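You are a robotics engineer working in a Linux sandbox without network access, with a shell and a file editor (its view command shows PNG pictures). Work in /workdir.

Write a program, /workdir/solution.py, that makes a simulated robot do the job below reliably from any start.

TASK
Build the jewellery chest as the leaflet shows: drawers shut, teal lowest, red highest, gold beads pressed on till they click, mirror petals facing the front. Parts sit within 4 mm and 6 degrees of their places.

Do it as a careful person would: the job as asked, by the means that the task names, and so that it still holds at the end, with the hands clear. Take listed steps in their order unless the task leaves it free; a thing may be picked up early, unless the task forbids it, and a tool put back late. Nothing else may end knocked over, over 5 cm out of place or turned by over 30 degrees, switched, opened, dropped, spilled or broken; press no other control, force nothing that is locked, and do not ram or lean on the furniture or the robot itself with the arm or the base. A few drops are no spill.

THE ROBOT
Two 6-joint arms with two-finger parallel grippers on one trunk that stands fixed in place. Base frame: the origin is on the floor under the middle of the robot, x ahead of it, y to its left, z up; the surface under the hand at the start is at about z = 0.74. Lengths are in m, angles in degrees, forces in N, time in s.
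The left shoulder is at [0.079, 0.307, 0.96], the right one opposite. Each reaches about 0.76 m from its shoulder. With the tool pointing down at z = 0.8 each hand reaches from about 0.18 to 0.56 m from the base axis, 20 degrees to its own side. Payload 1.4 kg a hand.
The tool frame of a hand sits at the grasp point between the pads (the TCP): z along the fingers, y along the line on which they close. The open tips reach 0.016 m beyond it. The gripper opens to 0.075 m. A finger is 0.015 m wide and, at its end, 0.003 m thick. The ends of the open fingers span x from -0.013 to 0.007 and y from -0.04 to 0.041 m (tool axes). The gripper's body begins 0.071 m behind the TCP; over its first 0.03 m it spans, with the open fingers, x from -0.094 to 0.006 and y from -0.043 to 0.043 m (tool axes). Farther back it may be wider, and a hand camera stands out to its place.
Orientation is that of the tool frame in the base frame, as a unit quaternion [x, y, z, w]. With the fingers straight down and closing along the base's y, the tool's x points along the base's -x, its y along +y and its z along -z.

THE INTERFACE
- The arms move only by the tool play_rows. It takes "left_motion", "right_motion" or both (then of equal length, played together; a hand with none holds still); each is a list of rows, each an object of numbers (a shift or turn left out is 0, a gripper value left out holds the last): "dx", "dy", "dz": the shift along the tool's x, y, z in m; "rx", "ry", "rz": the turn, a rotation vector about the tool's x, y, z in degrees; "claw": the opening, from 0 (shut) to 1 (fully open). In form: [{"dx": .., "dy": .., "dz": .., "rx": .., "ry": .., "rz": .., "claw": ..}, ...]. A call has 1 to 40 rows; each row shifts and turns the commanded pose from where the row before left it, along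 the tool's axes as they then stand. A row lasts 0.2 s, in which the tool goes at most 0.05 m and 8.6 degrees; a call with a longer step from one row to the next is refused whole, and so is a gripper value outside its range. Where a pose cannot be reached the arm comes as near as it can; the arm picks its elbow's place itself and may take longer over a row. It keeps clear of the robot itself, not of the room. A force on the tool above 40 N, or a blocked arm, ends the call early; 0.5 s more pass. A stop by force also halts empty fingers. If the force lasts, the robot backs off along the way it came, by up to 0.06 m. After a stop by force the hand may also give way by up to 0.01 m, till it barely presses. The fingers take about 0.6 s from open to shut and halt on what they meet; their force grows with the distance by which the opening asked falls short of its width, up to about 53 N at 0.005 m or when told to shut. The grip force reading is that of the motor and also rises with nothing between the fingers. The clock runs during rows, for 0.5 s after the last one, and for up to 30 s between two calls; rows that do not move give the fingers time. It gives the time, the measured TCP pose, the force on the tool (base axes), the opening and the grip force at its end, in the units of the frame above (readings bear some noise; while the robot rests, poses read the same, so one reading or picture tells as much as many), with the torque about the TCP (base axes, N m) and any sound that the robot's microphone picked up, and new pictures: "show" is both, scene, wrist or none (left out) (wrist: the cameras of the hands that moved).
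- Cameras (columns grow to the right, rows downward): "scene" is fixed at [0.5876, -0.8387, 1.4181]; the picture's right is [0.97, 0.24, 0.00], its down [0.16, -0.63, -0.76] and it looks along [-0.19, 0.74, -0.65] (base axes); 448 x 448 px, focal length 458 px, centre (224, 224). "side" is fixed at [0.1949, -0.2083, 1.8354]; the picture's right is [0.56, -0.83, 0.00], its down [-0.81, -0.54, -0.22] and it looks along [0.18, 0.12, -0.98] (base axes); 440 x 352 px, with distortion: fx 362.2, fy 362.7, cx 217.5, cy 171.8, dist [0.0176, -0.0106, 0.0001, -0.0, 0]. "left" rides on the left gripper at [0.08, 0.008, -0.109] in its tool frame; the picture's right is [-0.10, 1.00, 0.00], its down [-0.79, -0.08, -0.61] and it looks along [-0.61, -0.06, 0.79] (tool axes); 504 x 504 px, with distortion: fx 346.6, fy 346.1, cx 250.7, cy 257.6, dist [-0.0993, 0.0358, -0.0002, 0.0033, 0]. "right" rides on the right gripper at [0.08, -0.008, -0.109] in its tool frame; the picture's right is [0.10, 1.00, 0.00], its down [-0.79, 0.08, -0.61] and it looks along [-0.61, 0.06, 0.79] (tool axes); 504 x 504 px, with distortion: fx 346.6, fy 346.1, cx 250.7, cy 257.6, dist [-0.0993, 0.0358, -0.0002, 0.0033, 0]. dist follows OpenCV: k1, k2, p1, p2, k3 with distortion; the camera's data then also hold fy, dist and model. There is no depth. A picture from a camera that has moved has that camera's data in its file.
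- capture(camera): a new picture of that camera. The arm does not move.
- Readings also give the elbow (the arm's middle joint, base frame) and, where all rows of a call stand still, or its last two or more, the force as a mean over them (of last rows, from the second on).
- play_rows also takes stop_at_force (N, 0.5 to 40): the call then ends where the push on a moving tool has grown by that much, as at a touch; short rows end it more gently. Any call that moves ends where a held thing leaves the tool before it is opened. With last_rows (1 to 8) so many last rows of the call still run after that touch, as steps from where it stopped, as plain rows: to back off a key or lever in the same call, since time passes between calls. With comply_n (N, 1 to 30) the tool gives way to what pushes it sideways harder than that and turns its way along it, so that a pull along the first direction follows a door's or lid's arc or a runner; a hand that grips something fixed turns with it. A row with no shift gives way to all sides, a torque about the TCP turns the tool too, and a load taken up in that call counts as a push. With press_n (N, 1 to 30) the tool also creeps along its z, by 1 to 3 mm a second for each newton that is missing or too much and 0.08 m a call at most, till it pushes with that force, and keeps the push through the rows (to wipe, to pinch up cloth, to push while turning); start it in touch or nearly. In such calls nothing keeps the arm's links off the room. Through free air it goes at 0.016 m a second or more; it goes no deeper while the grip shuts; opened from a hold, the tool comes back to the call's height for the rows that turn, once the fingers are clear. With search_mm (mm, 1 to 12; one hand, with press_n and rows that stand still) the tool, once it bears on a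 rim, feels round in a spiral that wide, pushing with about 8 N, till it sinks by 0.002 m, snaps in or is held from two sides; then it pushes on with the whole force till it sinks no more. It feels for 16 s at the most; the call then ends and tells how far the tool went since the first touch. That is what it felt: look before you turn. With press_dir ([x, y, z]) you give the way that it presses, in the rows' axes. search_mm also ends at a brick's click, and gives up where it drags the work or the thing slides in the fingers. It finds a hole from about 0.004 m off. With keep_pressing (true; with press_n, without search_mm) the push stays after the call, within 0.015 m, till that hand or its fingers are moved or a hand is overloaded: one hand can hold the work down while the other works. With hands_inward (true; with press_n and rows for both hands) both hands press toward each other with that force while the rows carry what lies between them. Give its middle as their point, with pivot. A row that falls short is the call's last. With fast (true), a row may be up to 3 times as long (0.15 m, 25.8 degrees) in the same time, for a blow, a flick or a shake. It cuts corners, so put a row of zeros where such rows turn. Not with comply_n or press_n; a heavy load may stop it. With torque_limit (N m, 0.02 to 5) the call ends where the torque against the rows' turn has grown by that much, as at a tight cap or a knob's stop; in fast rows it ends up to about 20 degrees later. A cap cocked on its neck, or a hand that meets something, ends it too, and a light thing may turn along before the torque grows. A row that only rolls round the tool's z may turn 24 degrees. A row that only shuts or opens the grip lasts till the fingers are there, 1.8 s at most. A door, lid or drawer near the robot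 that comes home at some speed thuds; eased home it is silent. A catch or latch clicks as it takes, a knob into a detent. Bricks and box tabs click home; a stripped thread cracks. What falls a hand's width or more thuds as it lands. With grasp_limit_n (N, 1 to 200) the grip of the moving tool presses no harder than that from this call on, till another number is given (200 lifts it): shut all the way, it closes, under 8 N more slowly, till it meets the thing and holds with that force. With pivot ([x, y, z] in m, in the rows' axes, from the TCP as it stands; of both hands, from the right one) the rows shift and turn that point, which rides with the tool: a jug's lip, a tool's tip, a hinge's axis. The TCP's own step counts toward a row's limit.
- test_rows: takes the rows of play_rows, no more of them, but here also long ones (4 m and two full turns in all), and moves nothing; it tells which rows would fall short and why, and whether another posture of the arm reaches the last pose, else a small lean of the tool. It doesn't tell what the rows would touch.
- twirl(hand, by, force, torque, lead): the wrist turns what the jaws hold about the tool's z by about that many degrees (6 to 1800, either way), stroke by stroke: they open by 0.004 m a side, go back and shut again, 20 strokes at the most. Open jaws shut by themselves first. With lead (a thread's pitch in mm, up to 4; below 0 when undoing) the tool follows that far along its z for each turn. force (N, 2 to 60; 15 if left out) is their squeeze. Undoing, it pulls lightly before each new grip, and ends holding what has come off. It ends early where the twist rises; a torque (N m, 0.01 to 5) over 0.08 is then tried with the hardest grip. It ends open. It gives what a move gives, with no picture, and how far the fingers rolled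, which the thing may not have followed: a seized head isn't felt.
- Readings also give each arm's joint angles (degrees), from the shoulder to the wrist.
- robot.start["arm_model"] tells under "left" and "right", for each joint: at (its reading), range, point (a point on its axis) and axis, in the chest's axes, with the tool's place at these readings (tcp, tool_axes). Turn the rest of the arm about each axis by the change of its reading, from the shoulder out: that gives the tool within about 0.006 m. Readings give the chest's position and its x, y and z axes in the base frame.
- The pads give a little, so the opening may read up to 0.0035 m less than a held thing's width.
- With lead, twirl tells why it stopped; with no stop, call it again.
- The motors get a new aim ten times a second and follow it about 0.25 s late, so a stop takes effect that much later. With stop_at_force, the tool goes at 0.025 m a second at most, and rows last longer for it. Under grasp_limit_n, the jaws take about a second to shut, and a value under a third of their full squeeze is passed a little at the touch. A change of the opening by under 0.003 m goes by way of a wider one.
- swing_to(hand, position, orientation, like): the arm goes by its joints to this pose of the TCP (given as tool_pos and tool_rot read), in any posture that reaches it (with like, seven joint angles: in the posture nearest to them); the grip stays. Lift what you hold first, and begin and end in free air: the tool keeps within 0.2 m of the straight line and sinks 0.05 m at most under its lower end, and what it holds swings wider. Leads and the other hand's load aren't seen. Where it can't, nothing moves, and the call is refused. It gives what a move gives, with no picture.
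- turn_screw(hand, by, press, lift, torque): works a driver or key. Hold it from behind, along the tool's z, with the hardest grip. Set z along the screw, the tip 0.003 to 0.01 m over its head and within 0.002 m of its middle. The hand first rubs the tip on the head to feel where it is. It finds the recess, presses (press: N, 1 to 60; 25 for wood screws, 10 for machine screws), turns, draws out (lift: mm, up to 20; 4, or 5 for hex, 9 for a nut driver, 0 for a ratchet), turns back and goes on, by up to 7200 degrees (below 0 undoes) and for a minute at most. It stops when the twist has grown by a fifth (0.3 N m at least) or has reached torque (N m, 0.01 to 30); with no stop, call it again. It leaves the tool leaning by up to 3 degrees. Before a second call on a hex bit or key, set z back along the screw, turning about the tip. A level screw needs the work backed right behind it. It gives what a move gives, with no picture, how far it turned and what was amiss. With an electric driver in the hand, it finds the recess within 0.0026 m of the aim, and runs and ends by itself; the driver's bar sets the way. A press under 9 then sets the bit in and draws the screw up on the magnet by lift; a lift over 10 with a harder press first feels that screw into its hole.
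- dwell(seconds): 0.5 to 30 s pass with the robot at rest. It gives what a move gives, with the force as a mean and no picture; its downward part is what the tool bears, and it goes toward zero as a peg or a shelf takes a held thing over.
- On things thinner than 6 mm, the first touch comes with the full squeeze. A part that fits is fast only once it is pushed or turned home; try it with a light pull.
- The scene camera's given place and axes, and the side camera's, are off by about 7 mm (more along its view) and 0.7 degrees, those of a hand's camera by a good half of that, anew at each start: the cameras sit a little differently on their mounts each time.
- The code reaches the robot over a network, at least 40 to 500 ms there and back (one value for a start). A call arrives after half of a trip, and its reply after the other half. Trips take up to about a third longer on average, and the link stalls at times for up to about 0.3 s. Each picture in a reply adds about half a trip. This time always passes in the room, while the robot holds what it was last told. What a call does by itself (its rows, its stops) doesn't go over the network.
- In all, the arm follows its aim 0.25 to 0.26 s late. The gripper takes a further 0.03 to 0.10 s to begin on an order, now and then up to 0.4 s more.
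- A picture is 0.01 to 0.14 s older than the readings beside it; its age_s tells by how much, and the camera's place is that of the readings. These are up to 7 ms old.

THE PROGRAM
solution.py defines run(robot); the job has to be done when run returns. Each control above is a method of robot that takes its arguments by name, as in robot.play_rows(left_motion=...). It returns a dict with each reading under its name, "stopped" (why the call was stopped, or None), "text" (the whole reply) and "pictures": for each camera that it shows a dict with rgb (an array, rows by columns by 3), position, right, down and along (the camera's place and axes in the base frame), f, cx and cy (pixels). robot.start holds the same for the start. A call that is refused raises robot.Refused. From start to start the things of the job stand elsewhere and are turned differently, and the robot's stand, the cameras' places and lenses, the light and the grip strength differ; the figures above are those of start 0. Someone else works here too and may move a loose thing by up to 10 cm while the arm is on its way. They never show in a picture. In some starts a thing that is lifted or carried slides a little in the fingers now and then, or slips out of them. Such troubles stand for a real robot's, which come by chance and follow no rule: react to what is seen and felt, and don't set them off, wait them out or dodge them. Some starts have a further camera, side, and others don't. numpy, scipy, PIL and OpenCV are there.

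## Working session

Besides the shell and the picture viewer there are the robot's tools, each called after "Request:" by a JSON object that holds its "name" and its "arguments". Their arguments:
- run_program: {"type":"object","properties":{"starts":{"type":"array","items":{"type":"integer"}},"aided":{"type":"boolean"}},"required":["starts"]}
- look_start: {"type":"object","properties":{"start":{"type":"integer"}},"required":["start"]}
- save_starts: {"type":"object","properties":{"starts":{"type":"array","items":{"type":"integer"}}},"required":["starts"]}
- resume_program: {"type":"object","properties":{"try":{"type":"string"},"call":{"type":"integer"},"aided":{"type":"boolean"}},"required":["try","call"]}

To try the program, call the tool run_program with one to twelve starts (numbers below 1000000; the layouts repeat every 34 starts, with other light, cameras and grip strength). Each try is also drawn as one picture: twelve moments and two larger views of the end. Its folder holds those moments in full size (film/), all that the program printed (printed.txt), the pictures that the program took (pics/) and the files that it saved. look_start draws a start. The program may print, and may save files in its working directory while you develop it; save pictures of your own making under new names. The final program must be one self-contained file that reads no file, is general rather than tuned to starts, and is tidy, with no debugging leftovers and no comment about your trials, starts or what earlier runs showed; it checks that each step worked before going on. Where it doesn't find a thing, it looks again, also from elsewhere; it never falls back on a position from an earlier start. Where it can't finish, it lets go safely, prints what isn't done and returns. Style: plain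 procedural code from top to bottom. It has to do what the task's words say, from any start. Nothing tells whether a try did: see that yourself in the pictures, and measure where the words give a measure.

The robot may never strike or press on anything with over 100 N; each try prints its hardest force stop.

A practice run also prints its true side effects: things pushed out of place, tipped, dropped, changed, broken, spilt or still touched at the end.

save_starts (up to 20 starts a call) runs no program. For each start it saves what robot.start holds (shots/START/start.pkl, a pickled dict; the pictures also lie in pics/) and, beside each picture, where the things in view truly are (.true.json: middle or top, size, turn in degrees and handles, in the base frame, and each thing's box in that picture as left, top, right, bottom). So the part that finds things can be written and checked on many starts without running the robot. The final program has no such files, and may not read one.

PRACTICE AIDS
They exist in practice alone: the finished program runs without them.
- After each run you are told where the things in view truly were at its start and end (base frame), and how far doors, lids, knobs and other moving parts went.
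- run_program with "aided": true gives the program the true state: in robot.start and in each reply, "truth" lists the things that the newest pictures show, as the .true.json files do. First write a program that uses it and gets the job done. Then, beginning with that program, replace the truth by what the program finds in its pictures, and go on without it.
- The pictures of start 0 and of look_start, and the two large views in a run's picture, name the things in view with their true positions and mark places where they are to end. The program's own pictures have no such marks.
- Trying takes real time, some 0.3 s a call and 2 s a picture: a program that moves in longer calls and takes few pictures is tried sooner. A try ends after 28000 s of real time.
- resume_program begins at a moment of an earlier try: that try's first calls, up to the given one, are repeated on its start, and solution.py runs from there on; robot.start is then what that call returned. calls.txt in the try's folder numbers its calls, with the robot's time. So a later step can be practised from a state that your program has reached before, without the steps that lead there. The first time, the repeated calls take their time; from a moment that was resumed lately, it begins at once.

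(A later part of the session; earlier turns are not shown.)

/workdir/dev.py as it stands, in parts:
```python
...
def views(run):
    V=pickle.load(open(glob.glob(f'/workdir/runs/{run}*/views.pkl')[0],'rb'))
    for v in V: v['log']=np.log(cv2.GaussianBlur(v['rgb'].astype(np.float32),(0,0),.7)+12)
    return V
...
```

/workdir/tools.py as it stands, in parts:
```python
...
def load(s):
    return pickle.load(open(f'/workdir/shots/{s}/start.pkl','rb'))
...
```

```bash
cd /workdir && grep '!!' runs/039*/log.txt | cut -c1-150; cat lg; W=135 ./lg 039_start187 "===== second bead" 150
```

```text
runs/039_start174/log.txt:  813 !! None ['heard: snap']
runs/039_start174/log.txt:  896 !! None ['heard: snap']
runs/039_start174/log.txt:  976 !! None ['heard: snap']
runs/039_start182/log.txt:  796 !! None ['heard: snap']
runs/039_start182/log.txt:  940 !! None ['heard: snap']
runs/039_start182/log.txt:  1105 !! None ['heard: snap']
runs/039_start187/log.txt:  828 !! None ['heard: snap']
runs/039_start187/log.txt:  1190 !! None ['heard: snap']
runs/039_start187/log.txt:  1317 !! None ['heard: snap']
runs/039_start197/log.txt:  1037 !! None ['heard: snap']
runs/039_start197/log.txt:  1115 !! None ['heard: snap']
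runs/039_start197/log.txt:  1217 !! None ['heard: snap']
#!/bin/bash
# lg RUN [from-pattern] : compact log (free strokes hidden)
f=$(ls /workdir/runs/$1*/log.txt | head -1)
awk -v p="${2:-.}" '$0~p{on=1} on' $f | grep -v 'stroke . \[[^t]*$' | grep -v '> grip\|> let_go' | cut -c1-${W:-130} | head -${3:-70}
833 ===== second bead
833 plan second bead 3.3s [('right', 1, 0, 12, -0.3, 0.0, -1.0, 17)] 
833 > pick second bead
 848 look#57 r  [-0.3 0.9 0.2 0.1 -0.1 0.1]
 848 fit 57 bead [-0.6 0 0.2 0 0 0] 0.97
  854 claw right 0.00 -> 16.90
856 > put second bead T[-49 0 74.5 -35.2 -84.9 35.2]
 877 > take_aim second bead T[-49 0 74.5 -35.2 -84.9 35.2]
  877 look#58 r  [-1.1 0.5 -0.6 0.1 -0.1 0]
  877 fit 58 purple [-1.1 -1.4 0.4 0.1 -0.1 0.2] 0.82
  884 look#59 l  [0.2 -1.2 -0.6 -0.1 0 -0.3]
  884 fit 59 purple [2.2 -0.1 0.8 -0.1 0.2 1.7] 0.81
  884 fit 58 bead [-0.5 0.4 1.6 0 0 0] 0.58
  884 fit 59 bead [-3.6 -1 -0.5 0 0 0] 0.71
 884 > steady left T[-58 1.2 74 -31.4 99 -41]
  889 claw left 0.00 -> 0.10
  899 shove 25.00
  900   push [-1.4 -0.7 -7.2 0.1 0.2 -0.1] lead [0.3 0.7 -4.7 0.3 -0.1 0.5] F [0.8, -0.8, 0.5]
  900   push [-0.5 -1.1 -13.2 -0.2 0 0.1] lead [-0.2 1.5 -5.9 0.6 0 0.2] F [2.1, -0.8, 0.8]
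  901   push [0 -0.4 -14.6 0.1 -0.3 0.3] lead [-0.6 1.4 -10.6 0.4 0.4 0.1] F [1.1, -2.7, 4.1]
  902   push [0.2 -0.6 -15.1 0.3 -0.8 0.4] lead [-0.9 1.8 -15 0.2 0.9 -0.2] F [-0.2, -1.9, 5.0]
  903   push [0.2 -0.7 -15.5 0.3 -0.9 0.2] lead [-1.1 2.2 -18.7 0 1.4 -0.2] F [0.1, -1.4, 6.5]
  904   push [0.2 -0.8 -15.9 -0.3 -1.3 0.1] lead [-1.3 2.8 -22.1 0.5 2.2 -0.2] F [-0.3, -0.9, 5.7]
  904   push [0 -0.4 -16.3 -0.3 -1.3 0.1] lead [-1.4 2.8 -25.7 0.6 2.7 -0.2] F [-3.5, 1.2, 5.5]
  905   push [0 -0.5 -16.4 -0.3 -1.1 -0.1] lead [-1.4 3.1 -27.1 0.7 3 -0.1] F [-4.4, 1.6, 4.8]
 905 look#60 r  [-0.9 0.2 -0.2 0 0 0]
 905 fit 60 purple [-1.4 -1.6 0.5 0 -0.1 -0.2] 0.94
 907 > peck second bead T[-49 0 74.5 -35.2 -84.9 35.2] arr
  909 stroke r [3.5 0.8 -0.7 -1 -0.2 0.1]  tip [3.5 0.9 -0.7]
  909 > rub right [1 0 0] -3
  914 stroke r [3.9 -0.7 -1.3 -1 0.3 0.2]  tip [3.9 -0.6 -1.3]
  914 > rub right [1 0 0] -3
  919 stroke r [4.6 -0.5 -0.5 -0.9 0.1 0]  tip [4.6 -0.5 -0.5]
  919 > rub right [1 0 0] -3
  924 stroke r [4.4 -0.2 0.3 -1 0.1 0]  tip [4.4 -0.2 0.3]
  924 > rub right [1 0 0] -3
  926 pecked [-4.2 1.4 0.1 -1.7 0 -0.3]
 926 < peck False 
 933 > take_aim second bead T[-49 0 74.5 -35.2 -84.9 35.2]
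  933 look#61 r  [-0.9 0.8 0 0 -0.1 -0.1]
  933 fit 61 purple [-4.5 -1.1 0.1 0.1 -0.1 0] 0.86
  942 look#62 l  [-0.4 1.1 -0.1 0 0 0.2]
  942 fit 62 purple [1 -0.7 0.3 0 0 0.1] 0.83
  942 fit 61 bead [0.1 0.1 -0.9 0 0 0] 0.80
  942 fit 62 bead [-3.1 -0.9 -1 0 0 0] 0.96
 947 > steady left T[-55 1.9 76 -31.4 99 -41]
  951 claw left 0.00 -> 0.30
  957 shove 25.00
  958   push [-1.6 -1.7 -2.6 -0.2 -0.1 0.1] lead [1.6 0.6 -0.6 0 -0.5 0.2] F [3.0, -4.1, 1.1]
  959   push [-0.7 -0.6 -6.1 -0.2 -0.2 0.2] lead [1.4 0.3 0.2 0.1 -0.4 0] F [-2.1, 0.9, -0.2]
  960   push [0.5 -0.3 -8.1 -0.3 -0.4 0.3] lead [0.5 0.2 -1.4 0.3 -0.1 -0.2] F [4.5, -4.1, 0.7]
  960   push [0.5 -0.1 -7.2 -0.3 -0.2 0.4] lead [0.2 0.1 -4.4 0.4 -0.1 -0.3] F [2.4, -1.9, -0.4]
  961   push [-0.2 -1.3 -9.5 -0.3 -0.3 0] lead [0.7 1.4 -4.8 0.5 0 -0.1] F [0.6, -0.8, 0.7]
  962   push [-0.4 1 -14.4 0 0 0] lead [1.1 -0.5 -1.1 0.3 -0.1 -0.2] F [-4.6, 3.8, -1.4]
  963   push [-1.2 -2.2 -14.9 -0.2 0 -0.3] lead [1.3 3.1 -13.8 1.2 0.6 0.1] F [1.2, -2.7, 1.6]
  964   push [0.6 -2.7 -16 -0.6 -0.2 -0.2] lead [-0.1 4.6 -16.6 1.7 0.8 0.2] F [-3.3, 0.6, 2.8]
  965   push [0.3 -4.7 -16.5 -1 -0.6 -0.3] lead [-0.3 7.8 -20.9 2.3 1.2 0.3] F [-2.8, 1.3, 2.9]
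  966   push [0.7 -5.2 -16.4 -1.2 -0.8 -0.4] lead [-1 10.3 -25 2.9 1.7 0.6] F [1.9, -3.0, 6.1]
  966   push [0.6 -5 -16.6 -1.1 -0.8 -0.4] lead [-1.3 12.3 -27.5 3.3 2 0.7] F [0.1, -0.7, 6.2]
 966 look#63 r  [-0.9 0.2 0.1 -0.1 0 0]
 966 fit 63 purple [-4.8 -2.3 0.3 -0.2 -0.1 -0.1] 0.79
 969 > peck second bead T[-49 0 74.5 -35.2 -84.9 35.2] arr
  971 stroke r [3.8 0.7 0 -1 -0.1 0]  tip [3.8 0.7 0]
  971 > rub right [1 0 0] -3
  975 stroke r [3.7 0.6 -0.4 -0.8 -0.2 -0.1]  tip [3.7 0.5 -0.3]
  975 > rub right [1 0 0] -3
  980 stroke r [4.3 -0.6 0.4 -1.1 0 -0.1]  tip [4.3 -0.7 0.5]
  980 > rub right [1 0 0] -3
  984 stroke r [4.3 0.3 0.5 -0.7 0.1 0.2]  tip [4.3 0.3 0.5]
  984 > rub right [1 0 0] -3
  987 pecked [-4.4 1.6 -2 -1.7 -0.2 -0.4]
 987 < peck False 
 994 > take_aim second bead T[-49 0 74.5 -35.2 -84.9 35.2]
  994 look#64 r  [-0.9 0.3 -0.2 0.1 -0.1 -0.1]
  994 fit 64 purple [2.3 -1.3 0.6 0.1 -0.1 0.4] 0.97
  1007 look#65 l  [0 -1.1 0 -0.1 0.1 -0.1]
  1007 fit 65 purple [2.5 -0.7 0.8 0.1 0.1 1.1] 0.83
  1007 fit 64 bead [-0.1 0.2 0.4 0 0 0] 0.89
  1007 fit 65 bead [4.8 1.3 1.4 0 0 0] 0.77
 1007 > steady left T[-59.7 0.4 74.2 -31.4 99 -41]
  1012 claw left 0.00 -> 0.00
  1018 shove 25.00
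  1018   push [-1.6 -1.7 -4.5 -0.2 -0.2 0.2] lead [1.1 1 1.3 0 -0.4 0.1] F [2.3, -2.3, 0.5]
  1020   push [-0.9 -1.5 -9.8 0.1 0 0.3] lead [0.4 2.1 -7 0.4 0.3 0] F [0.8, 0.0, 1.1]
  1020   push [-0.3 -1.4 -15.4 0.2 0.1 0.3] lead [0.1 2.8 -6.8 0.3 0.2 -0.1] F [0.1, 0.0, 1.2]
  1021   push [0.6 -1.4 -15.1 -0.3 -0.5 0.2] lead [-0.8 3.4 -12.7 0.8 0.8 -0.1] F [0.8, -1.6, 2.7]
  1022   push [0.6 -1.1 -16.3 -0.4 -0.6 0] lead [-1.1 3.8 -14.9 0.9 1.1 0] F [-5.0, 3.6, 2.8]
  1023   push [1.2 -1.9 -16.2 -0.6 -1 0] lead [-2.1 5.1 -19.6 1.3 1.7 0] F [-0.2, -0.5, 5.4]
  1024   push [0.8 -2 -16.6 -0.7 -0.9 0.1] lead [-2.3 6.1 -22.6 1.6 2 -0.1] F [-1.9, 0.7, 4.6]
  1024   push [0.9 -2.3 -16.7 -0.7 -1 0] lead [-2.9 7.4 -26.4 1.9 2.5 -0.1] F [-2.7, 0.5, 5.7]
  1025   push [0.8 -2.2 -16.8 -0.7 -0.9 0] lead [-3.2 8.2 -27.5 2.1 2.7 0] F [-3.0, 0.2, 5.5]
 1025 look#66 r  [-0.6 0.1 0 0 0 0]
 1025 fit 66 purple [-4.6 -2.1 0.2 0 -0.1 0] 0.84
 1027 > peck second bead T[-49 0 74.5 -35.2 -84.9 35.2] arr
  1029 stroke r [7.9 -0.5 -0.6 -0.3 0.1 0]  tip [7.9 -0.5 -0.7]
  1029 pecked [-1.6 -0.5 -0.6 -0.3 0.1 0]
 1029 > drive second bead T[-49 0 74.5 -35.2 -84.9 35.2] 0
  1029 shove 9.58
  1030   push [0.8 0.1 -0.1 -0.5 -0.1 0] lead [7 1.7 -0.7 0.8 -0.1 0.2] F [-5.1, -0.8, 1.9]
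  1031   push [2 0.5 0 -0.9 -0.1 -0.2] lead [10.1 1.1 -0.7 1.4 0 0.4] F [-7.6, -1.9, 3.9]
  1032   push [3.4 0.7 0.5 -1.2 -0.2 -0.4] lead [13.4 0.5 -1.1 2.1 0.1 0.7] F [-9.3, -0.9, 2.8]
  1032   push [4.5 0.5 1.2 -1.3 -0.2 -0.5] lead [17.1 0.2 -1.9 2.7 0.1 1] F [-10.0, -1.8, 2.3]
  1033   push [6.5 0.8 2.1 -1 -0.4 -0.4] lead [19.8 -0.4 -3.2 2.8 0.3 1.1] F [-11.1, -0.4, 2.7]
  1034   push [7.4 0.8 2.2 -0.8 -0.4 -0.6] lead [20.8 -0.8 -4.1 3.1 0.5 1.5] F [-12.8, -1.1, 4.5]
  1035   push [8.5 0.7 1.7 -0.4 -0.3 -0.4] lead [20.5 -1 -4.5 3 0.5 1.5] F [-13.6, -1.9, 3.2]
  1036   push [9.3 1 1.5 -0.3 -0.3 -0.3] lead [20.7 -1.5 -5 3.1 0.6 1.6] F [-12.0, -1.9, 3.0]
  1036   push [14.7 -0.8 -0.8 0.3 0.3 0.3] lead [16 -0.2 -3.3 2.6 0.1 1.1] F [-9.9, 0.6, 1.9]
  1036 > rub right [1 0 0] 0
  1039 shove 8.00
  1040   push [-1.2 -0.2 0.1 -0.9 0 -0.2] lead [9.1 1.8 -0.8 1.2 -0.1 0.5] F [-5.0, -1.1, 2.5]
  1041   push [-0.8 0.2 0.1 -1.1 0.1 -0.1] lead [10.9 1.4 -0.8 1.8 -0.3 0.5] F [-6.8, 0.2, 1.7]
  1042   push [-0.3 0.4 -0.7 -1.2 0.1 -0.1] lead [14.3 0.9 0 2.3 -0.3 0.5] F [-11.6, -2.6, 4.4]
  1042 > rub right [1 0 0] 0
  1044 shove 8.00
  1045   push [-0.9 -0.3 0.4 -1 0.2 -0.6] lead [8.7 1.9 -1.2 1.3 -0.4 0.8] F [-6.0, -1.1, 0.8]
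  1046   push [-0.1 -0.2 -0.1 -1.4 -0.2 -0.4] lead [10.5 1.8 -0.7 2.1 -0.1 0.8] F [-8.7, -2.8, 3.3]
  1047   push [0.3 -0.1 -0.4 -1.4 -0.2 -0.4] lead [14.4 1.6 -0.3 2.6 -0.1 1] F [-10.0, -2.7, 3.2]
  1048   push [0.5 -0.1 -0.4 -1.3 -0.2 -0.4] lead [18.1 1.5 0 3 0 1.2] F [-10.6, -1.6, 2.3]
  1048 > rub right [1 0 0] 0
 1050 < drive False 
1056 < put False cpu 24.4
1056 plan second bead 1.8s [('right', 0, 1, 11, -0.3, -0.0, -1.0, 16)] LAY
1056 > set_down second bead
  1089 claw right 30.90 -> 31.00
1091 > find second bead
 1094 look#67 r  [-1.4 0.2 -0.2 0 0 -0.2]
 1094 fit 67 bead [-0.2 1 -0.1 0 0 1.1] 0.68
 1094 fit 67 bead [0.7 0.1 0 0 0 2.7] 0.80
 1094 fit 67 bead [0.7 0.1 0 0 0 2.6] 0.80
 1094 fit 67 bead [-0.8 -0.2 0 0 0 3.1] 0.70
 1094 fit 67 bead [0.1 0 -1.6 0 0 2] 0.70
 1094 fit 67 bead [-0.7 -0.1 0 0 0 -6.5] 0.52
 1094 fit 67 bead [0.1 0 -1.3 0 0 -6] 0.58
 1094 fit 67 bead [-0.6 -0.1 0 0 0 9.8] 0.53
 1094 fit 67 bead [0 -0.1 -1.1 0 0 4.6] 0.57
 1094 fit 67 bead [-0.7 -0.1 0 0 0 -21] 0.55
 1094 fit 67 bead [-1.5 -1.2 0.7 0 0 28.4] 0.69
 1094 fit 67 bead [-1.3 -1.2 0 0 0 6] 0.72
 1094 fit 67 bead [-1.7 -0.8 1.8 0 0 10.4] 0.77
 1094 fit 67 bead [-1.2 0.7 0 0 0 -6.3] 0.88
 1094 fit 67 bead [-1.5 0.5 0.6 0 0 -5.4] 0.87
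 1094 fit 67 bead [-1.2 0.7 0 0 0 -34.2] 0.91
 1094 fit 67 bead [-1 -0.1 -0.7 0 0 -16.4] 0.64
 1094 fit 67 bead [-0.9 -0.3 0 0 0 -1.3] 0.55
 1094 fit 67 bead [-0.5 -0.2 -1.5 0 0 -15.2] 0.64
 1094 fit 67 bead [-1 -0.3 0 0 0 -4.8] 0.57
 1094 fit 67 bead [-0.3 -0.1 -1.7 0 0 -0.8] 0.61
 1094 fit 67 bead [-0.9 -1.2 0 0 0 31.6] 0.87
 1094 fit 67 bead [-1.1 -0.6 0 0 0 17.9] 0.68
 1094 fit 67 bead [-1.1 -1.1 0 0 0 4.5] 0.90
```

View /workdir/runs/039_start187/film.png

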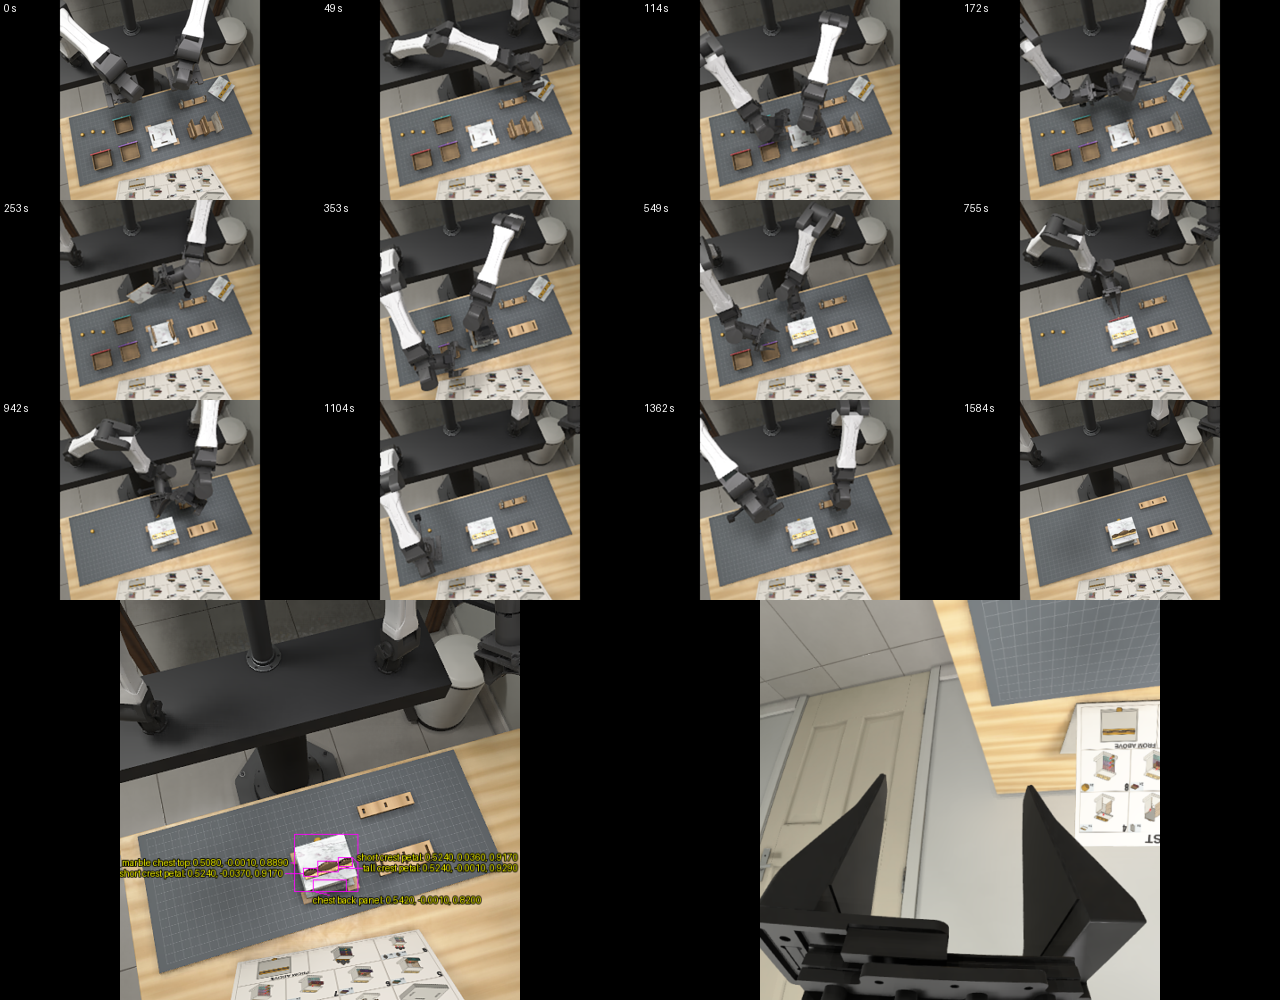

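```bash
cd /workdir && ls -la tmp/*.pkl runs/*/views.pkl | awk '{print $5,$9}' | tail -40; cat tmp/t55.py; for d in runs/039* runs/037*; do echo $d; awk '/===== first bead/{on=1} /===== first short/{on=0} on' $d/log.txt | grep -E "fit [0-9]+ (teal|purple|red) |look#|tip|=====|snap" | awk '/look#/{h=$3} /fit/{printf " %s(%s %s %s %s)",h,substr($5,2),$6,$7,$11} /tip/{printf " pk"} /=====/{printf "\n "} /snap/{printf " SNAP"}'; echo; done
```

```text
5 runs/015_start1/views.pkl
5470934 runs/016_start0/views.pkl
17291404 runs/017_start0/views.pkl
9544745 runs/018_start0/views.pkl
39448341 runs/019_start0/views.pkl
8782060 runs/020_start0/views.pkl
12796441 runs/021_start0/views.pkl
16935076 runs/022_start0/views.pkl
6484248 runs/023_start0/views.pkl
7329528 runs/024_start0/views.pkl
23637783 runs/025_start0/views.pkl
5 runs/027_start0/views.pkl
5 runs/027_start2/views.pkl
5 runs/027_start3/views.pkl
5 runs/027_start9/views.pkl
16504870 runs/028_start2/views.pkl
20466471 runs/028_start3/views.pkl
25253235 runs/028_start9/views.pkl
7339827 runs/029_start0/views.pkl
29251852 runs/030_start34/views.pkl
38008540 runs/030_start42/views.pkl
35648932 runs/031_start35/views.pkl
30027853 runs/031_start36/views.pkl
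22045235 runs/031_start41/views.pkl
9405119 runs/033_start69/views.pkl
9405121 runs/033_start70/views.pkl
9405112 runs/033_start72/views.pkl
10192370 runs/033_start75/views.pkl
35674618 runs/034_start75/views.pkl
28411267 runs/036_start114/views.pkl
29998355 runs/036_start119/views.pkl
37448683 runs/038_start1/views.pkl
31045705 runs/038_start2/views.pkl
12840 tmp/D_006_start0_left.pkl
15105 tmp/D_006_start0_right.pkl
12840 tmp/D_006_start2_left.pkl
15105 tmp/D_006_start2_right.pkl
1067531 tmp/coll.pkl
11462 tmp/refs0.pkl
10166 tmp/refs1.pkl
exec(open('/workdir/dev.py').read())
C=pickle.load(open('/workdir/tmp/beads.pkl','rb')); J=leaflet()
for run,name,vs,old,tip in C[-6:]:
    w,other=revive(vs[1]); _,own=revive(vs[0]); job=J[name]; hand=own['camera']
    anchor(w,other,job['on'],(6,)+job['play'][1:])
    T0=pose_of(w,name); own['pose']=w['arms'][hand]['local']@true_camera(w['arms'][hand],w['arms'][hand]['q'])[0]; own['hand']=hand_bodies(tool_at(w['arms'][hand]),w['arms'][hand]['gap'])[:3]
    print(run,name,see_held(w,[own,other],name,5,.7),difference(pose_of(w,name),T0)[:3])
V=views('036_start114'); seq=[6,27,27]
w,v=revive(V[6]); w['chance']=np.random.default_rng(0)
def park(*a): return True
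def look_at(world,hand,targets,**k):
    print('look',np.shape(targets),viewpoint(world,hand,targets,**k)); k=seq.pop(0); u=revive(V[k]); w['arms']=u[0]['arms']; return u[1]
print(find(w,'top'),w['parts']['top']['pose'][:3,3],turn_of(w['parts']['top']['pose']))
print([ (np.array(t['centre'])*1000-origin(12),t['yaw']+90) for t in truth(12) if 'chest top' in t['name']])
runs/039_start174

  r(1.5 0.4 0.1 0.94) l(2.3 -0.5 0.2 0.79) SNAP pk
  r(-1.2 -0.3 0.2 0.98) l(0.9 0.2 0.8 0.87) r(-1.3 -0.6 0.2 0.97) pk pk SNAP
  r(0.2 -0.4 0.3 0.63) l(0.9 -0.1 0.3 0.88) r(0.3 -0.6 0.3 0.66) pk SNAP
runs/039_start182

  r(0.4 -0.5 -0.1 0.97) l(3 -0.9 0.5 0.95) pk SNAP pk
  r(-0.9 0.1 0.8 0.87) l(2.3 0 0 0.78) r(-0.8 0.1 0.9 0.89) pk pk pk pk r(-1.4 -0.2 0.9 0.89) l(0.8 0.5 0.1 0.49) r(-0.6 -1.9 1.1 0.88) pk pk SNAP
  r(0.6 -2 0.1 0.96) l(1 -0.3 0.4 0.73) r(0.6 -0.4 0.2 0.99) pk r(0.3 0.3 0.3 0.97) l(2.9 -0.2 0.6 0.71) r(0.6 0.5 -0.1 0.96) pk r(-11.5 -1.1 -0.1 0.78) l(-10.5 -2.1 0.1 0.75) r(0.4 -0.3 0.9 0.87) pk SNAP
runs/039_start187

  r(1.3 -0.1 0.2 0.90) l(-1 0.9 -0.7 0.71) pk SNAP
  r(-1.1 -1.4 0.4 0.82) l(2.2 -0.1 0.8 0.81) r(-1.4 -1.6 0.5 0.94) pk pk pk pk r(-4.5 -1.1 0.1 0.86) l(1 -0.7 0.3 0.83) r(-4.8 -2.3 0.3 0.79) pk pk pk pk r(2.3 -1.3 0.6 0.97) l(2.5 -0.7 0.8 0.83) r(-4.6 -2.1 0.2 0.84) pk r(-0.2 -1.3 0.3 0.90) l(1.4 -0.3 0.5 0.88) r(-0.2 -1.2 0.3 0.85) SNAP pk
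  r(0.6 -2.3 -0.4 0.83) l(2 -1.6 0.7 0.91) r(0.7 -0.6 0.4 0.74) pk r(0 -0.3 0 0.79) l(1.2 -1.2 0.5 0.65) r(-0.1 -0.5 0 0.85) pk SNAP
runs/039_start197

  r(1.2 -0.2 0.1 0.91) l(1 -1 0.3 0.78) pk pk SNAP
  r(0.4 -0.9 0.3 0.85) l(1.7 -0.8 0.4 0.82) r(0.3 -1 0.3 0.87) SNAP pk
  r(0.5 -1 -0.9 0.73) l(1.3 0.1 0.2 0.67) r(1 -2.2 0.9 0.69) SNAP pk
runs/037_start140

  r(1.1 -0.7 0 0.96) l(2.5 -0.8 0.5 0.81) SNAP pk
  r(-1.7 -1.2 0.4 0.97) l(2.1 -0.4 0.9 0.90) SNAP pk
  r(0.6 -0.4 0.5 0.72) l(0.6 -0.4 0.5 0.87) pk r(-3.3 -1.2 0.8 0.76) l(-4.2 -0.1 -0.1 0.52) pk SNAP
runs/037_start148

  r(2.4 0.5 -0.2 0.90) l(0.7 0 0.2 0.64) pk SNAP
 
  r(-0.2 -1.1 0.3 0.56) l(0.9 0.8 0 0.81) pk r(-2.6 -0.4 1.3 0.60) l(-3.1 0.5 0.5 0.70) pk SNAP
runs/037_start153

  r(0.4 -0.2 0 0.90) l(0.7 -0.6 0.5 0.93) pk SNAP
  r(-0.3 -0.1 0.5 0.86) l(0.1 -0.1 0.8 0.81) pk SNAP
  r(0.3 -2.8 0.1 0.62) l(2.1 -0.4 1 0.91) pk r(-12.9 0.9 0.9 0.62) l(-12.3 -0.2 0 0.86) pk r(13.1 -0.5 -0.6 0.68) l(0.1 -1.1 0.6 0.87) pk r(0.8 -1.9 0.1 0.72) l(-2.1 -0.2 0.8 0.67) pk SNAP
runs/037_start163

  r(0.1 -0.3 0 1.00) l(0.4 -1 0.4 0.84) pk pk SNAP
  r(1.4 -0.5 0.1 0.91) l(2.2 -1.2 0.5 1.00) pk SNAP
  r(0.7 -1.8 -0.7 0.90) l(0.1 0.6 0.8 0.92) pk SNAP
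```

```bash
cd /workdir && for d in runs/039* runs/037*; do echo $d; awk '/===== first bead/{on=1} /===== first short/{on=0} on' $d/log.txt | grep -E "tip|pecked|=====|snap|> drive|fit [0-9]+ bead|take_aim|> peck|plan " | awk '/take_aim/{a=1; printf " |"} /> peck/{a=0} /fit/{if(a)printf " b%s %s %s]",$5,$6,$7} /plan/{printf " %s%s%s",$10,$11,$12} /tip/{printf " pk%s %s %s",$(NF-2),$(NF-1),$NF} /pecked/{printf " END%s %s %s]",$3,$4,$5} /drive/{printf " drive"} /=====/{printf "\n "} /snap/{printf " SNAP"}' | cut -c1-520; echo; done
```

```text
runs/039_start174

  -0.5,0.0,-0.9, | b[-0.1 0.4 0.8] b[-1.5 0.1 -0.5] SNAP pk[7.4 0.2 -0.3] END[-2.1 0.2 -0.2] drive
  -0.3,0.0,-1.0, | b[-0.8 2.8 0.6] b[-4.2 -1.1 -1.5] pk[2.7 -0.6 -0.3] pk[7.7 0.4 0.3] END[-1.8 0 0.4] drive SNAP
  0.3,0.0,-1.0, | b[-0.2 0.3 0.4] b[0 0 0] pk[8.4 0.1 0.4] END[-1.1 0.1 0.4] drive SNAP

runs/039_start182

  0.5,0.0,-0.9, | b[0 0 -0.3] b[-4.1 0 -0.4] pk[-0.8 2.6 -2.4] SNAP pk[6.3 -0.2 -0.2] END[-3.2 -0.3 -0.3] drive
  0.0,0.0,-1.0, | b[-0.7 0.9 0.1] b[-5 -2.5 -0.2] pk[2.1 1 1.4] pk[2 1.3 1.2] pk[2.2 1 0.2] pk[2.3 0.6 1] END[-6.8 1.9 -1.1] | b[0.3 -0.3 0.4] b[0.9 1 0.1] pk[3.7 1.3 4.3] pk[8.5 -0.6 -0.8] END[-1 -0.2 -0.4] drive SNAP
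  0.0,0.0,-1.0, | b[0.2 0 -0.5] b[-2.7 -0.3 -0.6] pk[3.9 2.4 0.8] END[-2.5 4.8 0] | b[0.3 0.5 -0.6] b[-2.1 -0.1 0.6] pk[2.6 3.4 0.8] END[1.5 3.1 -4.4] | b[1.1 0.2 -1.6] b[1.9 0.7 0.8] pk[9.7 0 -0.4] END[0.2 0.1 -0.4] drive SNAP

runs/039_start187

  -0.5,0.0,-0.9, | b[0 -0.4 -0.3] b[-0.7 -0.1 0] pk[8.5 -0.7 0.2] END[-1 -0.8 0.3] drive SNAP
  -0.3,0.0,-1.0, | b[-0.5 0.4 1.6] b[-3.6 -1 -0.5] pk[3.5 0.9 -0.7] pk[3.9 -0.6 -1.3] pk[4.6 -0.5 -0.5] pk[4.4 -0.2 0.3] END[-4.2 1.4 0.1] | b[0.1 0.1 -0.9] b[-3.1 -0.9 -1] pk[3.8 0.7 0] pk[3.7 0.5 -0.3] pk[4.3 -0.7 0.5] pk[4.3 0.3 0.5] END[-4.4 1.6 -2] | b[-0.1 0.2 0.4] b[4.8 1.3 1.4] pk[7.9 -0.5 -0.7] END[-1.6 -0.5 -0.6] drive -0.3,-0.0,-1.0, -0.3,0.0,-1.0, | b[-0.8 1.2 2.1] b[-2.9 -0.8 -0.6] SNAP pk[8.9 0.2 1.7] END[-0.6 0.2 1.6] drive
  0.0,0.0,-1.0, | b[0.2 0 -0.4] b[-4.1 -1.1 -1.7] pk[2.4 1.3 1.4] END[-3.7 2.5 1.8] | b[0.5 0.3 -0.7] b[1.1 -0.1 2] pk[8.1 -0.3 0.9] END[-1.4 -0.3 1] drive SNAP

runs/039_start197

  -0.5,0.0,-0.9, | b[0 -0.6 -0.3] b[-2 -0.1 -0.2] pk[1.7 -1.9 -5.6] pk[7.2 -1 0.8] END[-2.3 -1.2 0.9] drive SNAP
  0.4,0.0,-0.9, | b[-0.2 -0.8 0.9] b[-4.3 -0.2 -1.1] SNAP pk[7.7 -1.1 0] END[-1.8 -1.1 0] drive
  -0.1,0.0,-1.0, | b[-0.3 0 0.5] b[-2.7 -0.5 -0.4] SNAP pk[8.2 0.1 -0.1] END[-1.3 0.1 -0.1] drive

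runs/037_start140

  -0.6,0.0,-0.8, | b[-0.1 0 -0.7] b[-3.5 -0.2 0.2] SNAP pk[6.4 0.5 0.9] END[-3.1 0.5 1] drive
  -0.3,0.0,-1.0, | b[-0.3 -0.1 1.2] b[-6.1 -1.8 -0.9] SNAP pk[7.6 0.3 0.2] END[-1.9 0.3 0.2] drive
  -0.3,0.0,-1.0, | b[-0.5 0.2 1.2] b[-0.4 -0.2 0.8] pk[8.3 0.9 0] END[-1.2 0.9 0] drive | b[0.3 0 -1] b[0 0 0] pk[8.8 0.5 0.5] END[-0.7 0.5 0.5] drive SNAP

runs/037_start148

  -0.6,0.0,-0.8, | b[-0.2 1 -1.5] b[0 0.2 -0.5] pk[8.9 -0.8 -1] END[-0.6 -0.8 -0.9] drive SNAP
  0.0,0.0,-1.0, 0.0,0.0,-1.0, 0.0,0.0,-1.0, 0.0,0.0,-1.0,
  0.0,0.0,-1.0, | b[-0.3 0.3 0.5] b[-2.9 -1.4 -0.8] pk[7.1 1.5 1.7] END[-2.4 1.5 1.7] drive | b[0.5 1.3 -0.8] b[0 0 0] pk[8.4 0.1 -1] END[-1.1 0.1 -1] drive SNAP

runs/037_start153

  -0.6,0.0,-0.8, | b[0 -0.5 0.2] b[-1.4 0 -0.1] pk[8.1 -0.6 -0.5] END[-1.4 -0.6 -0.4] drive SNAP
  -0.3,0.0,-1.0, | b[0.2 -0.5 -0.2] b[-1.4 -0.4 0.3] pk[8.4 -0.4 -0.1] END[-1.1 -0.4 -0.1] drive SNAP
  0.0,0.0,-1.0, | b[-0.1 0.2 0.1] b[0 0 0] pk[7.9 0.5 0.6] END[-1.6 0.5 0.6] drive | b[-0.5 -0.3 0.8] b[-1.5 -0.7 -0.8] pk[9.3 0.5 -0.4] END[-0.2 0.5 -0.4] drive | b[0.7 0.2 -1.1] b[-0.5 -0.4 0.5] pk[9 1.8 2.3] END[-0.5 1.8 2.2] drive 0.0,0.0,-1.0, | b[0.3 0 -0.5] b[1.3 0.6 0.5] pk[7.5 1.5 1.7] END[-2 1.5 1.7] drive SNAP

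runs/037_start163

  0.6,0.0,-0.8, | b[0 0.5 0.1] b[-1.7 0 0.1] pk[2 -0.6 -5.6] pk[8.4 0.2 1.3] END[-1.1 -0.3 1.1] drive SNAP
  0.4,0.0,-0.9, | b[-0.1 -0.5 0.8] b[-3.3 0.2 -1.1] pk[7.2 -0.2 -0.6] END[-2.3 -0.2 -0.6] drive SNAP
  -0.1,0.0,-1.0, | b[-0.7 -0.3 1.6] b[-1.4 -0.2 -0.5] pk[8.7 0.1 -0.1] END[-0.8 0.1 -0.1] drive SNAP
```

```bash
cd /workdir && python - <<'E'
import pickle,glob
for f in sorted(glob.glob('runs/0[123]*/views.pkl')):
    try: V=pickle.load(open(f,'rb'))
    except Exception as e: continue
    ks=[k for k,v in enumerate(V) if 'state' in v and any(p['holder'] and p['kind']=='bead' for p in v['state']['parts'].values())]
    if ks: print(f,ks)
E
ls runs/039_start174 runs/037_start140 runs/038_start3; ls tmp/*.png | wc -l; W=140 ./lg 039_start197 "===== top" 75 | grep -v push; W=140 ./lg 039_start182 "===== teal" 12
```

```text
runs/024_start0/views.pkl [2, 3, 4, 5, 6, 7, 8]
runs/029_start0/views.pkl [3, 4, 5, 6, 7, 8]
runs/038_start2/views.pkl [29, 30]
runs/037_start140:
calls.txt
check.pkl
film.png
log.txt
printed.txt
solution.py

runs/038_start3:
calls.txt
check.pkl
film.png
log.txt
printed.txt
solution.py

runs/039_start174:
calls.txt
check.pkl
film.png
log.txt
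printed.txt
solution.py
8
374 ===== top
374 plan top 2.8s [('left', 18, 1, 28, 0.0, -0.0, -1.0, 18), ('right', -35, 32, 6, -0.3, -1.0, 0.0, 11), ('left', -37, -31, 6, 0.7, 0.7, 0.0
374 > pick top
 392 look#28 l  [0.3 -0.8 0.4 0.1 0.1 -0.1]
 392 fit 28 top [-0.2 0 0 -0.7 0.6 0.2] 0.81
  396 claw left 0.00 -> 17.10
398 > hand_over top
 411 look#29 r  [0.6 -1.4 1.3 -0.1 0.1 -0.2]
 411 fit 29 top [0 -0.4 0.3 0.4 0.1 1.5] 0.84
  418 claw right 0.00 -> 9.30
  420 claw left 39.10 -> 39.00
423 > hand_over top
 436 look#30 l UNPLACED None
 436 fit 30 top [0.6 -1.4 2.7 0 -0.7 0.1] 0.93
 446 look#31 l  [-2.6 -18.7 -9.7 -0.7 0.2 0.5]
 446 fit 31 top [-0.2 -2.7 2.1 -0.5 0.5 -0.1] 0.84
  450 claw left 0.00 -> 9.50
  453 claw right 31.30 -> 31.50
455 > hand_over top
 473 look#32 r  [-0.1 -0.9 1 0.1 -0.1 -0.2]
 473 fit 32 top [0.1 0.7 1.5 0.2 0.3 -0.3] 0.91
 483 look#33 r  [-0.4 0.8 0.5 -0.2 0 0.2]
 483 fit 33 top [-0.1 -0.1 0 -0.5 0.5 0.7] 0.90
  487 claw right 0.00 -> 17.20
  489 claw left 31.40 -> 31.50
492 > put top T[2.5 0 130.5 0 0 0]
 512 > take_aim top T[2.5 0 130.5 0 0 0]
  512 look#34 r  [1.1 -0.8 0.9 0.1 0.2 -0.1]
  512 fit 34 plinth [0 0 0 0 0 0] 0.00
  517 look#35 l  [0.6 2.8 -1 0 0.2 -0.2]
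  517 fit 35 plinth [0.5 -0.5 0 0.1 0 0.5] 0.77
  524 look#36 l  [2.3 2.1 1 -0.1 -0.1 0]
  524 fit 36 plinth [0 -0.6 0.2 0.1 -0.1 0.4] 0.82
  524 fit 35 36 top [1.4 3.8 0.2 -0.1 0 0.1] 0.76
 531 > peck top T[2.5 0 130.5 0 0 0] arr
  533 stroke r [1 3.2 0.9 0.9 -0.2 -0.3]  tip [1.1 3.7 1]
  533 > rub right [0 0 -1] -3
  538 stroke r [0.3 1.9 1 1.3 0 0.1]  tip [0.3 2.5 1.1]
  538 > rub right [0 0 -1] -3
  544 stroke r [0.8 0.3 0.9 1.6 0.1 0.2]  tip [0.7 1 1.2]
  544 > rub right [0 0 -1] -3
  549 stroke r [1.7 1.1 1 1.3 -0.2 0.2]  tip [1.8 1.8 1.1]
  549 > rub right [0 0 -1] -3
  552 pecked [1.8 3.1 8.2 2 -0.7 0]
 552 < peck False 
 558 > take_aim top T[2.5 0 130.5 0 0 0]
  558 look#37 r  [0.6 -0.1 0.2 0 0.2 0.1]
  558 fit 37 plinth [0 0 0 0 0 0] 0.00
  566 look#38 l  [0.1 -0.6 -0.5 0 0 0.2]
  566 fit 38 plinth [-0.5 0.1 -0.1 0 0 0.1] 0.85
  576 look#39 l  [1.8 1.2 0.7 -0.1 -0.1 0.1]
  576 fit 39 plinth [0.7 0.4 0 0 0.1 0] 0.88
  576 fit 38 39 top [-1.2 -3.1 -0.7 0 0.2 -0.2] 0.72
 580 > peck top T[2.5 0 130.5 0 0 0] arr
  582 stroke r [-0.6 0.1 -7.3 0.1 0.1 0.1]  tip [-0.6 0.1 -7.3]
  582 pecked [-0.6 0.1 -0.3 0.1 0.1 0.1]
 582 > drive top T[2.5 0 130.5 0 0 0] 0
  582 shove 1.70
  588 claw right 39.20 -> 39.20
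590 > seat top T[2.5 0 130.5 0 0 0]
 590 look#40 l  [2 0.8 0.6 0 0 -0.1]
 590 fit 40 plinth [0.7 0.5 0 -0.1 0 0] 0.90
 590 fit 40 top [-0.6 0.2 -0.3 0.2 0 0.3] 0.72
 590 inspect 0.36 [-0.6 0.2 0.4 0.2 0 0.3]
590 ===== teal drawer
590 plan teal drawer 3.6s [('right', 23, -38, 39, -0.1, 0.0, -1.0, 3), ('left', -19, 4, 24, 0.4, -0.5, -0.8, 6)] 
590 > pick teal drawer
 602 look#41 r  [-1.1 0.4 -0.7 -0.1 -0.3 0]
 602 fit 41 teal [0.1 0.1 0.2 -0.1 0.1 -0.1] 0.83
  610 claw right 0.00 -> 2.10
612 > hand_over teal drawer
 632 look#42 l  [-1.1 -1.1 -0.4 0.1 -0.2 0.1]
411 ===== teal drawer
411 plan teal drawer 1.7s [('right', -21, 0, 23, 0.6, 0.0, -0.8, 6)] 
411 > pick teal drawer
 424 look#35 r  [-1.9 1.5 -0.2 0.1 0.2 0.2]
 424 fit 35 teal [-3 1.8 -1.3 -0.1 0 0.1] 0.34
424 < pick False 
424 > find teal drawer
 433 look#36 r  [-0.9 1.5 0.6 -0.1 -0.1 0.3]
 433 fit 36 teal [-3.3 -6.4 -0.5 0.2 1.3 -0.2] 0.27
 433 fit 36 teal [-0.5 -1 -0.1 0.1 -0.3 1.6] 0.94
 433 fit 36 teal [-9.7 -7.7 -1.7 3 1.8 -17.1] 0.50
 433 fit 36 teal [-2.2 -2.9 -0.2 0.6 -0.4 -3.1] 0.19
```

```bash
cd /workdir; ls; wc -l src/*.py; ls runs | tail -12
```

```text
__pycache__
build.py
dev.py
kin.py
lg
mk.py
pics
runs
shots
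sm
solution.py
src
start0
tmp
tools.py
vis0.py
xlib.py
    86 src/a_geom.py
   127 src/b_arm.py
   122 src/c_view.py
   106 src/d_shape.py
    82 src/e_parts.py
   269 src/f_move.py
   150 src/g_look.py
   129 src/h_fit.py
   154 src/i_find.py
    36 src/j_survey.py
   180 src/k_plan.py
   455 src/l_act.py
    87 src/m_run.py
  1983 total
037_start140
037_start148
037_start153
037_start163
038_start0
038_start1
038_start2
038_start3
039_start174
039_start182
039_start187
039_start197
```

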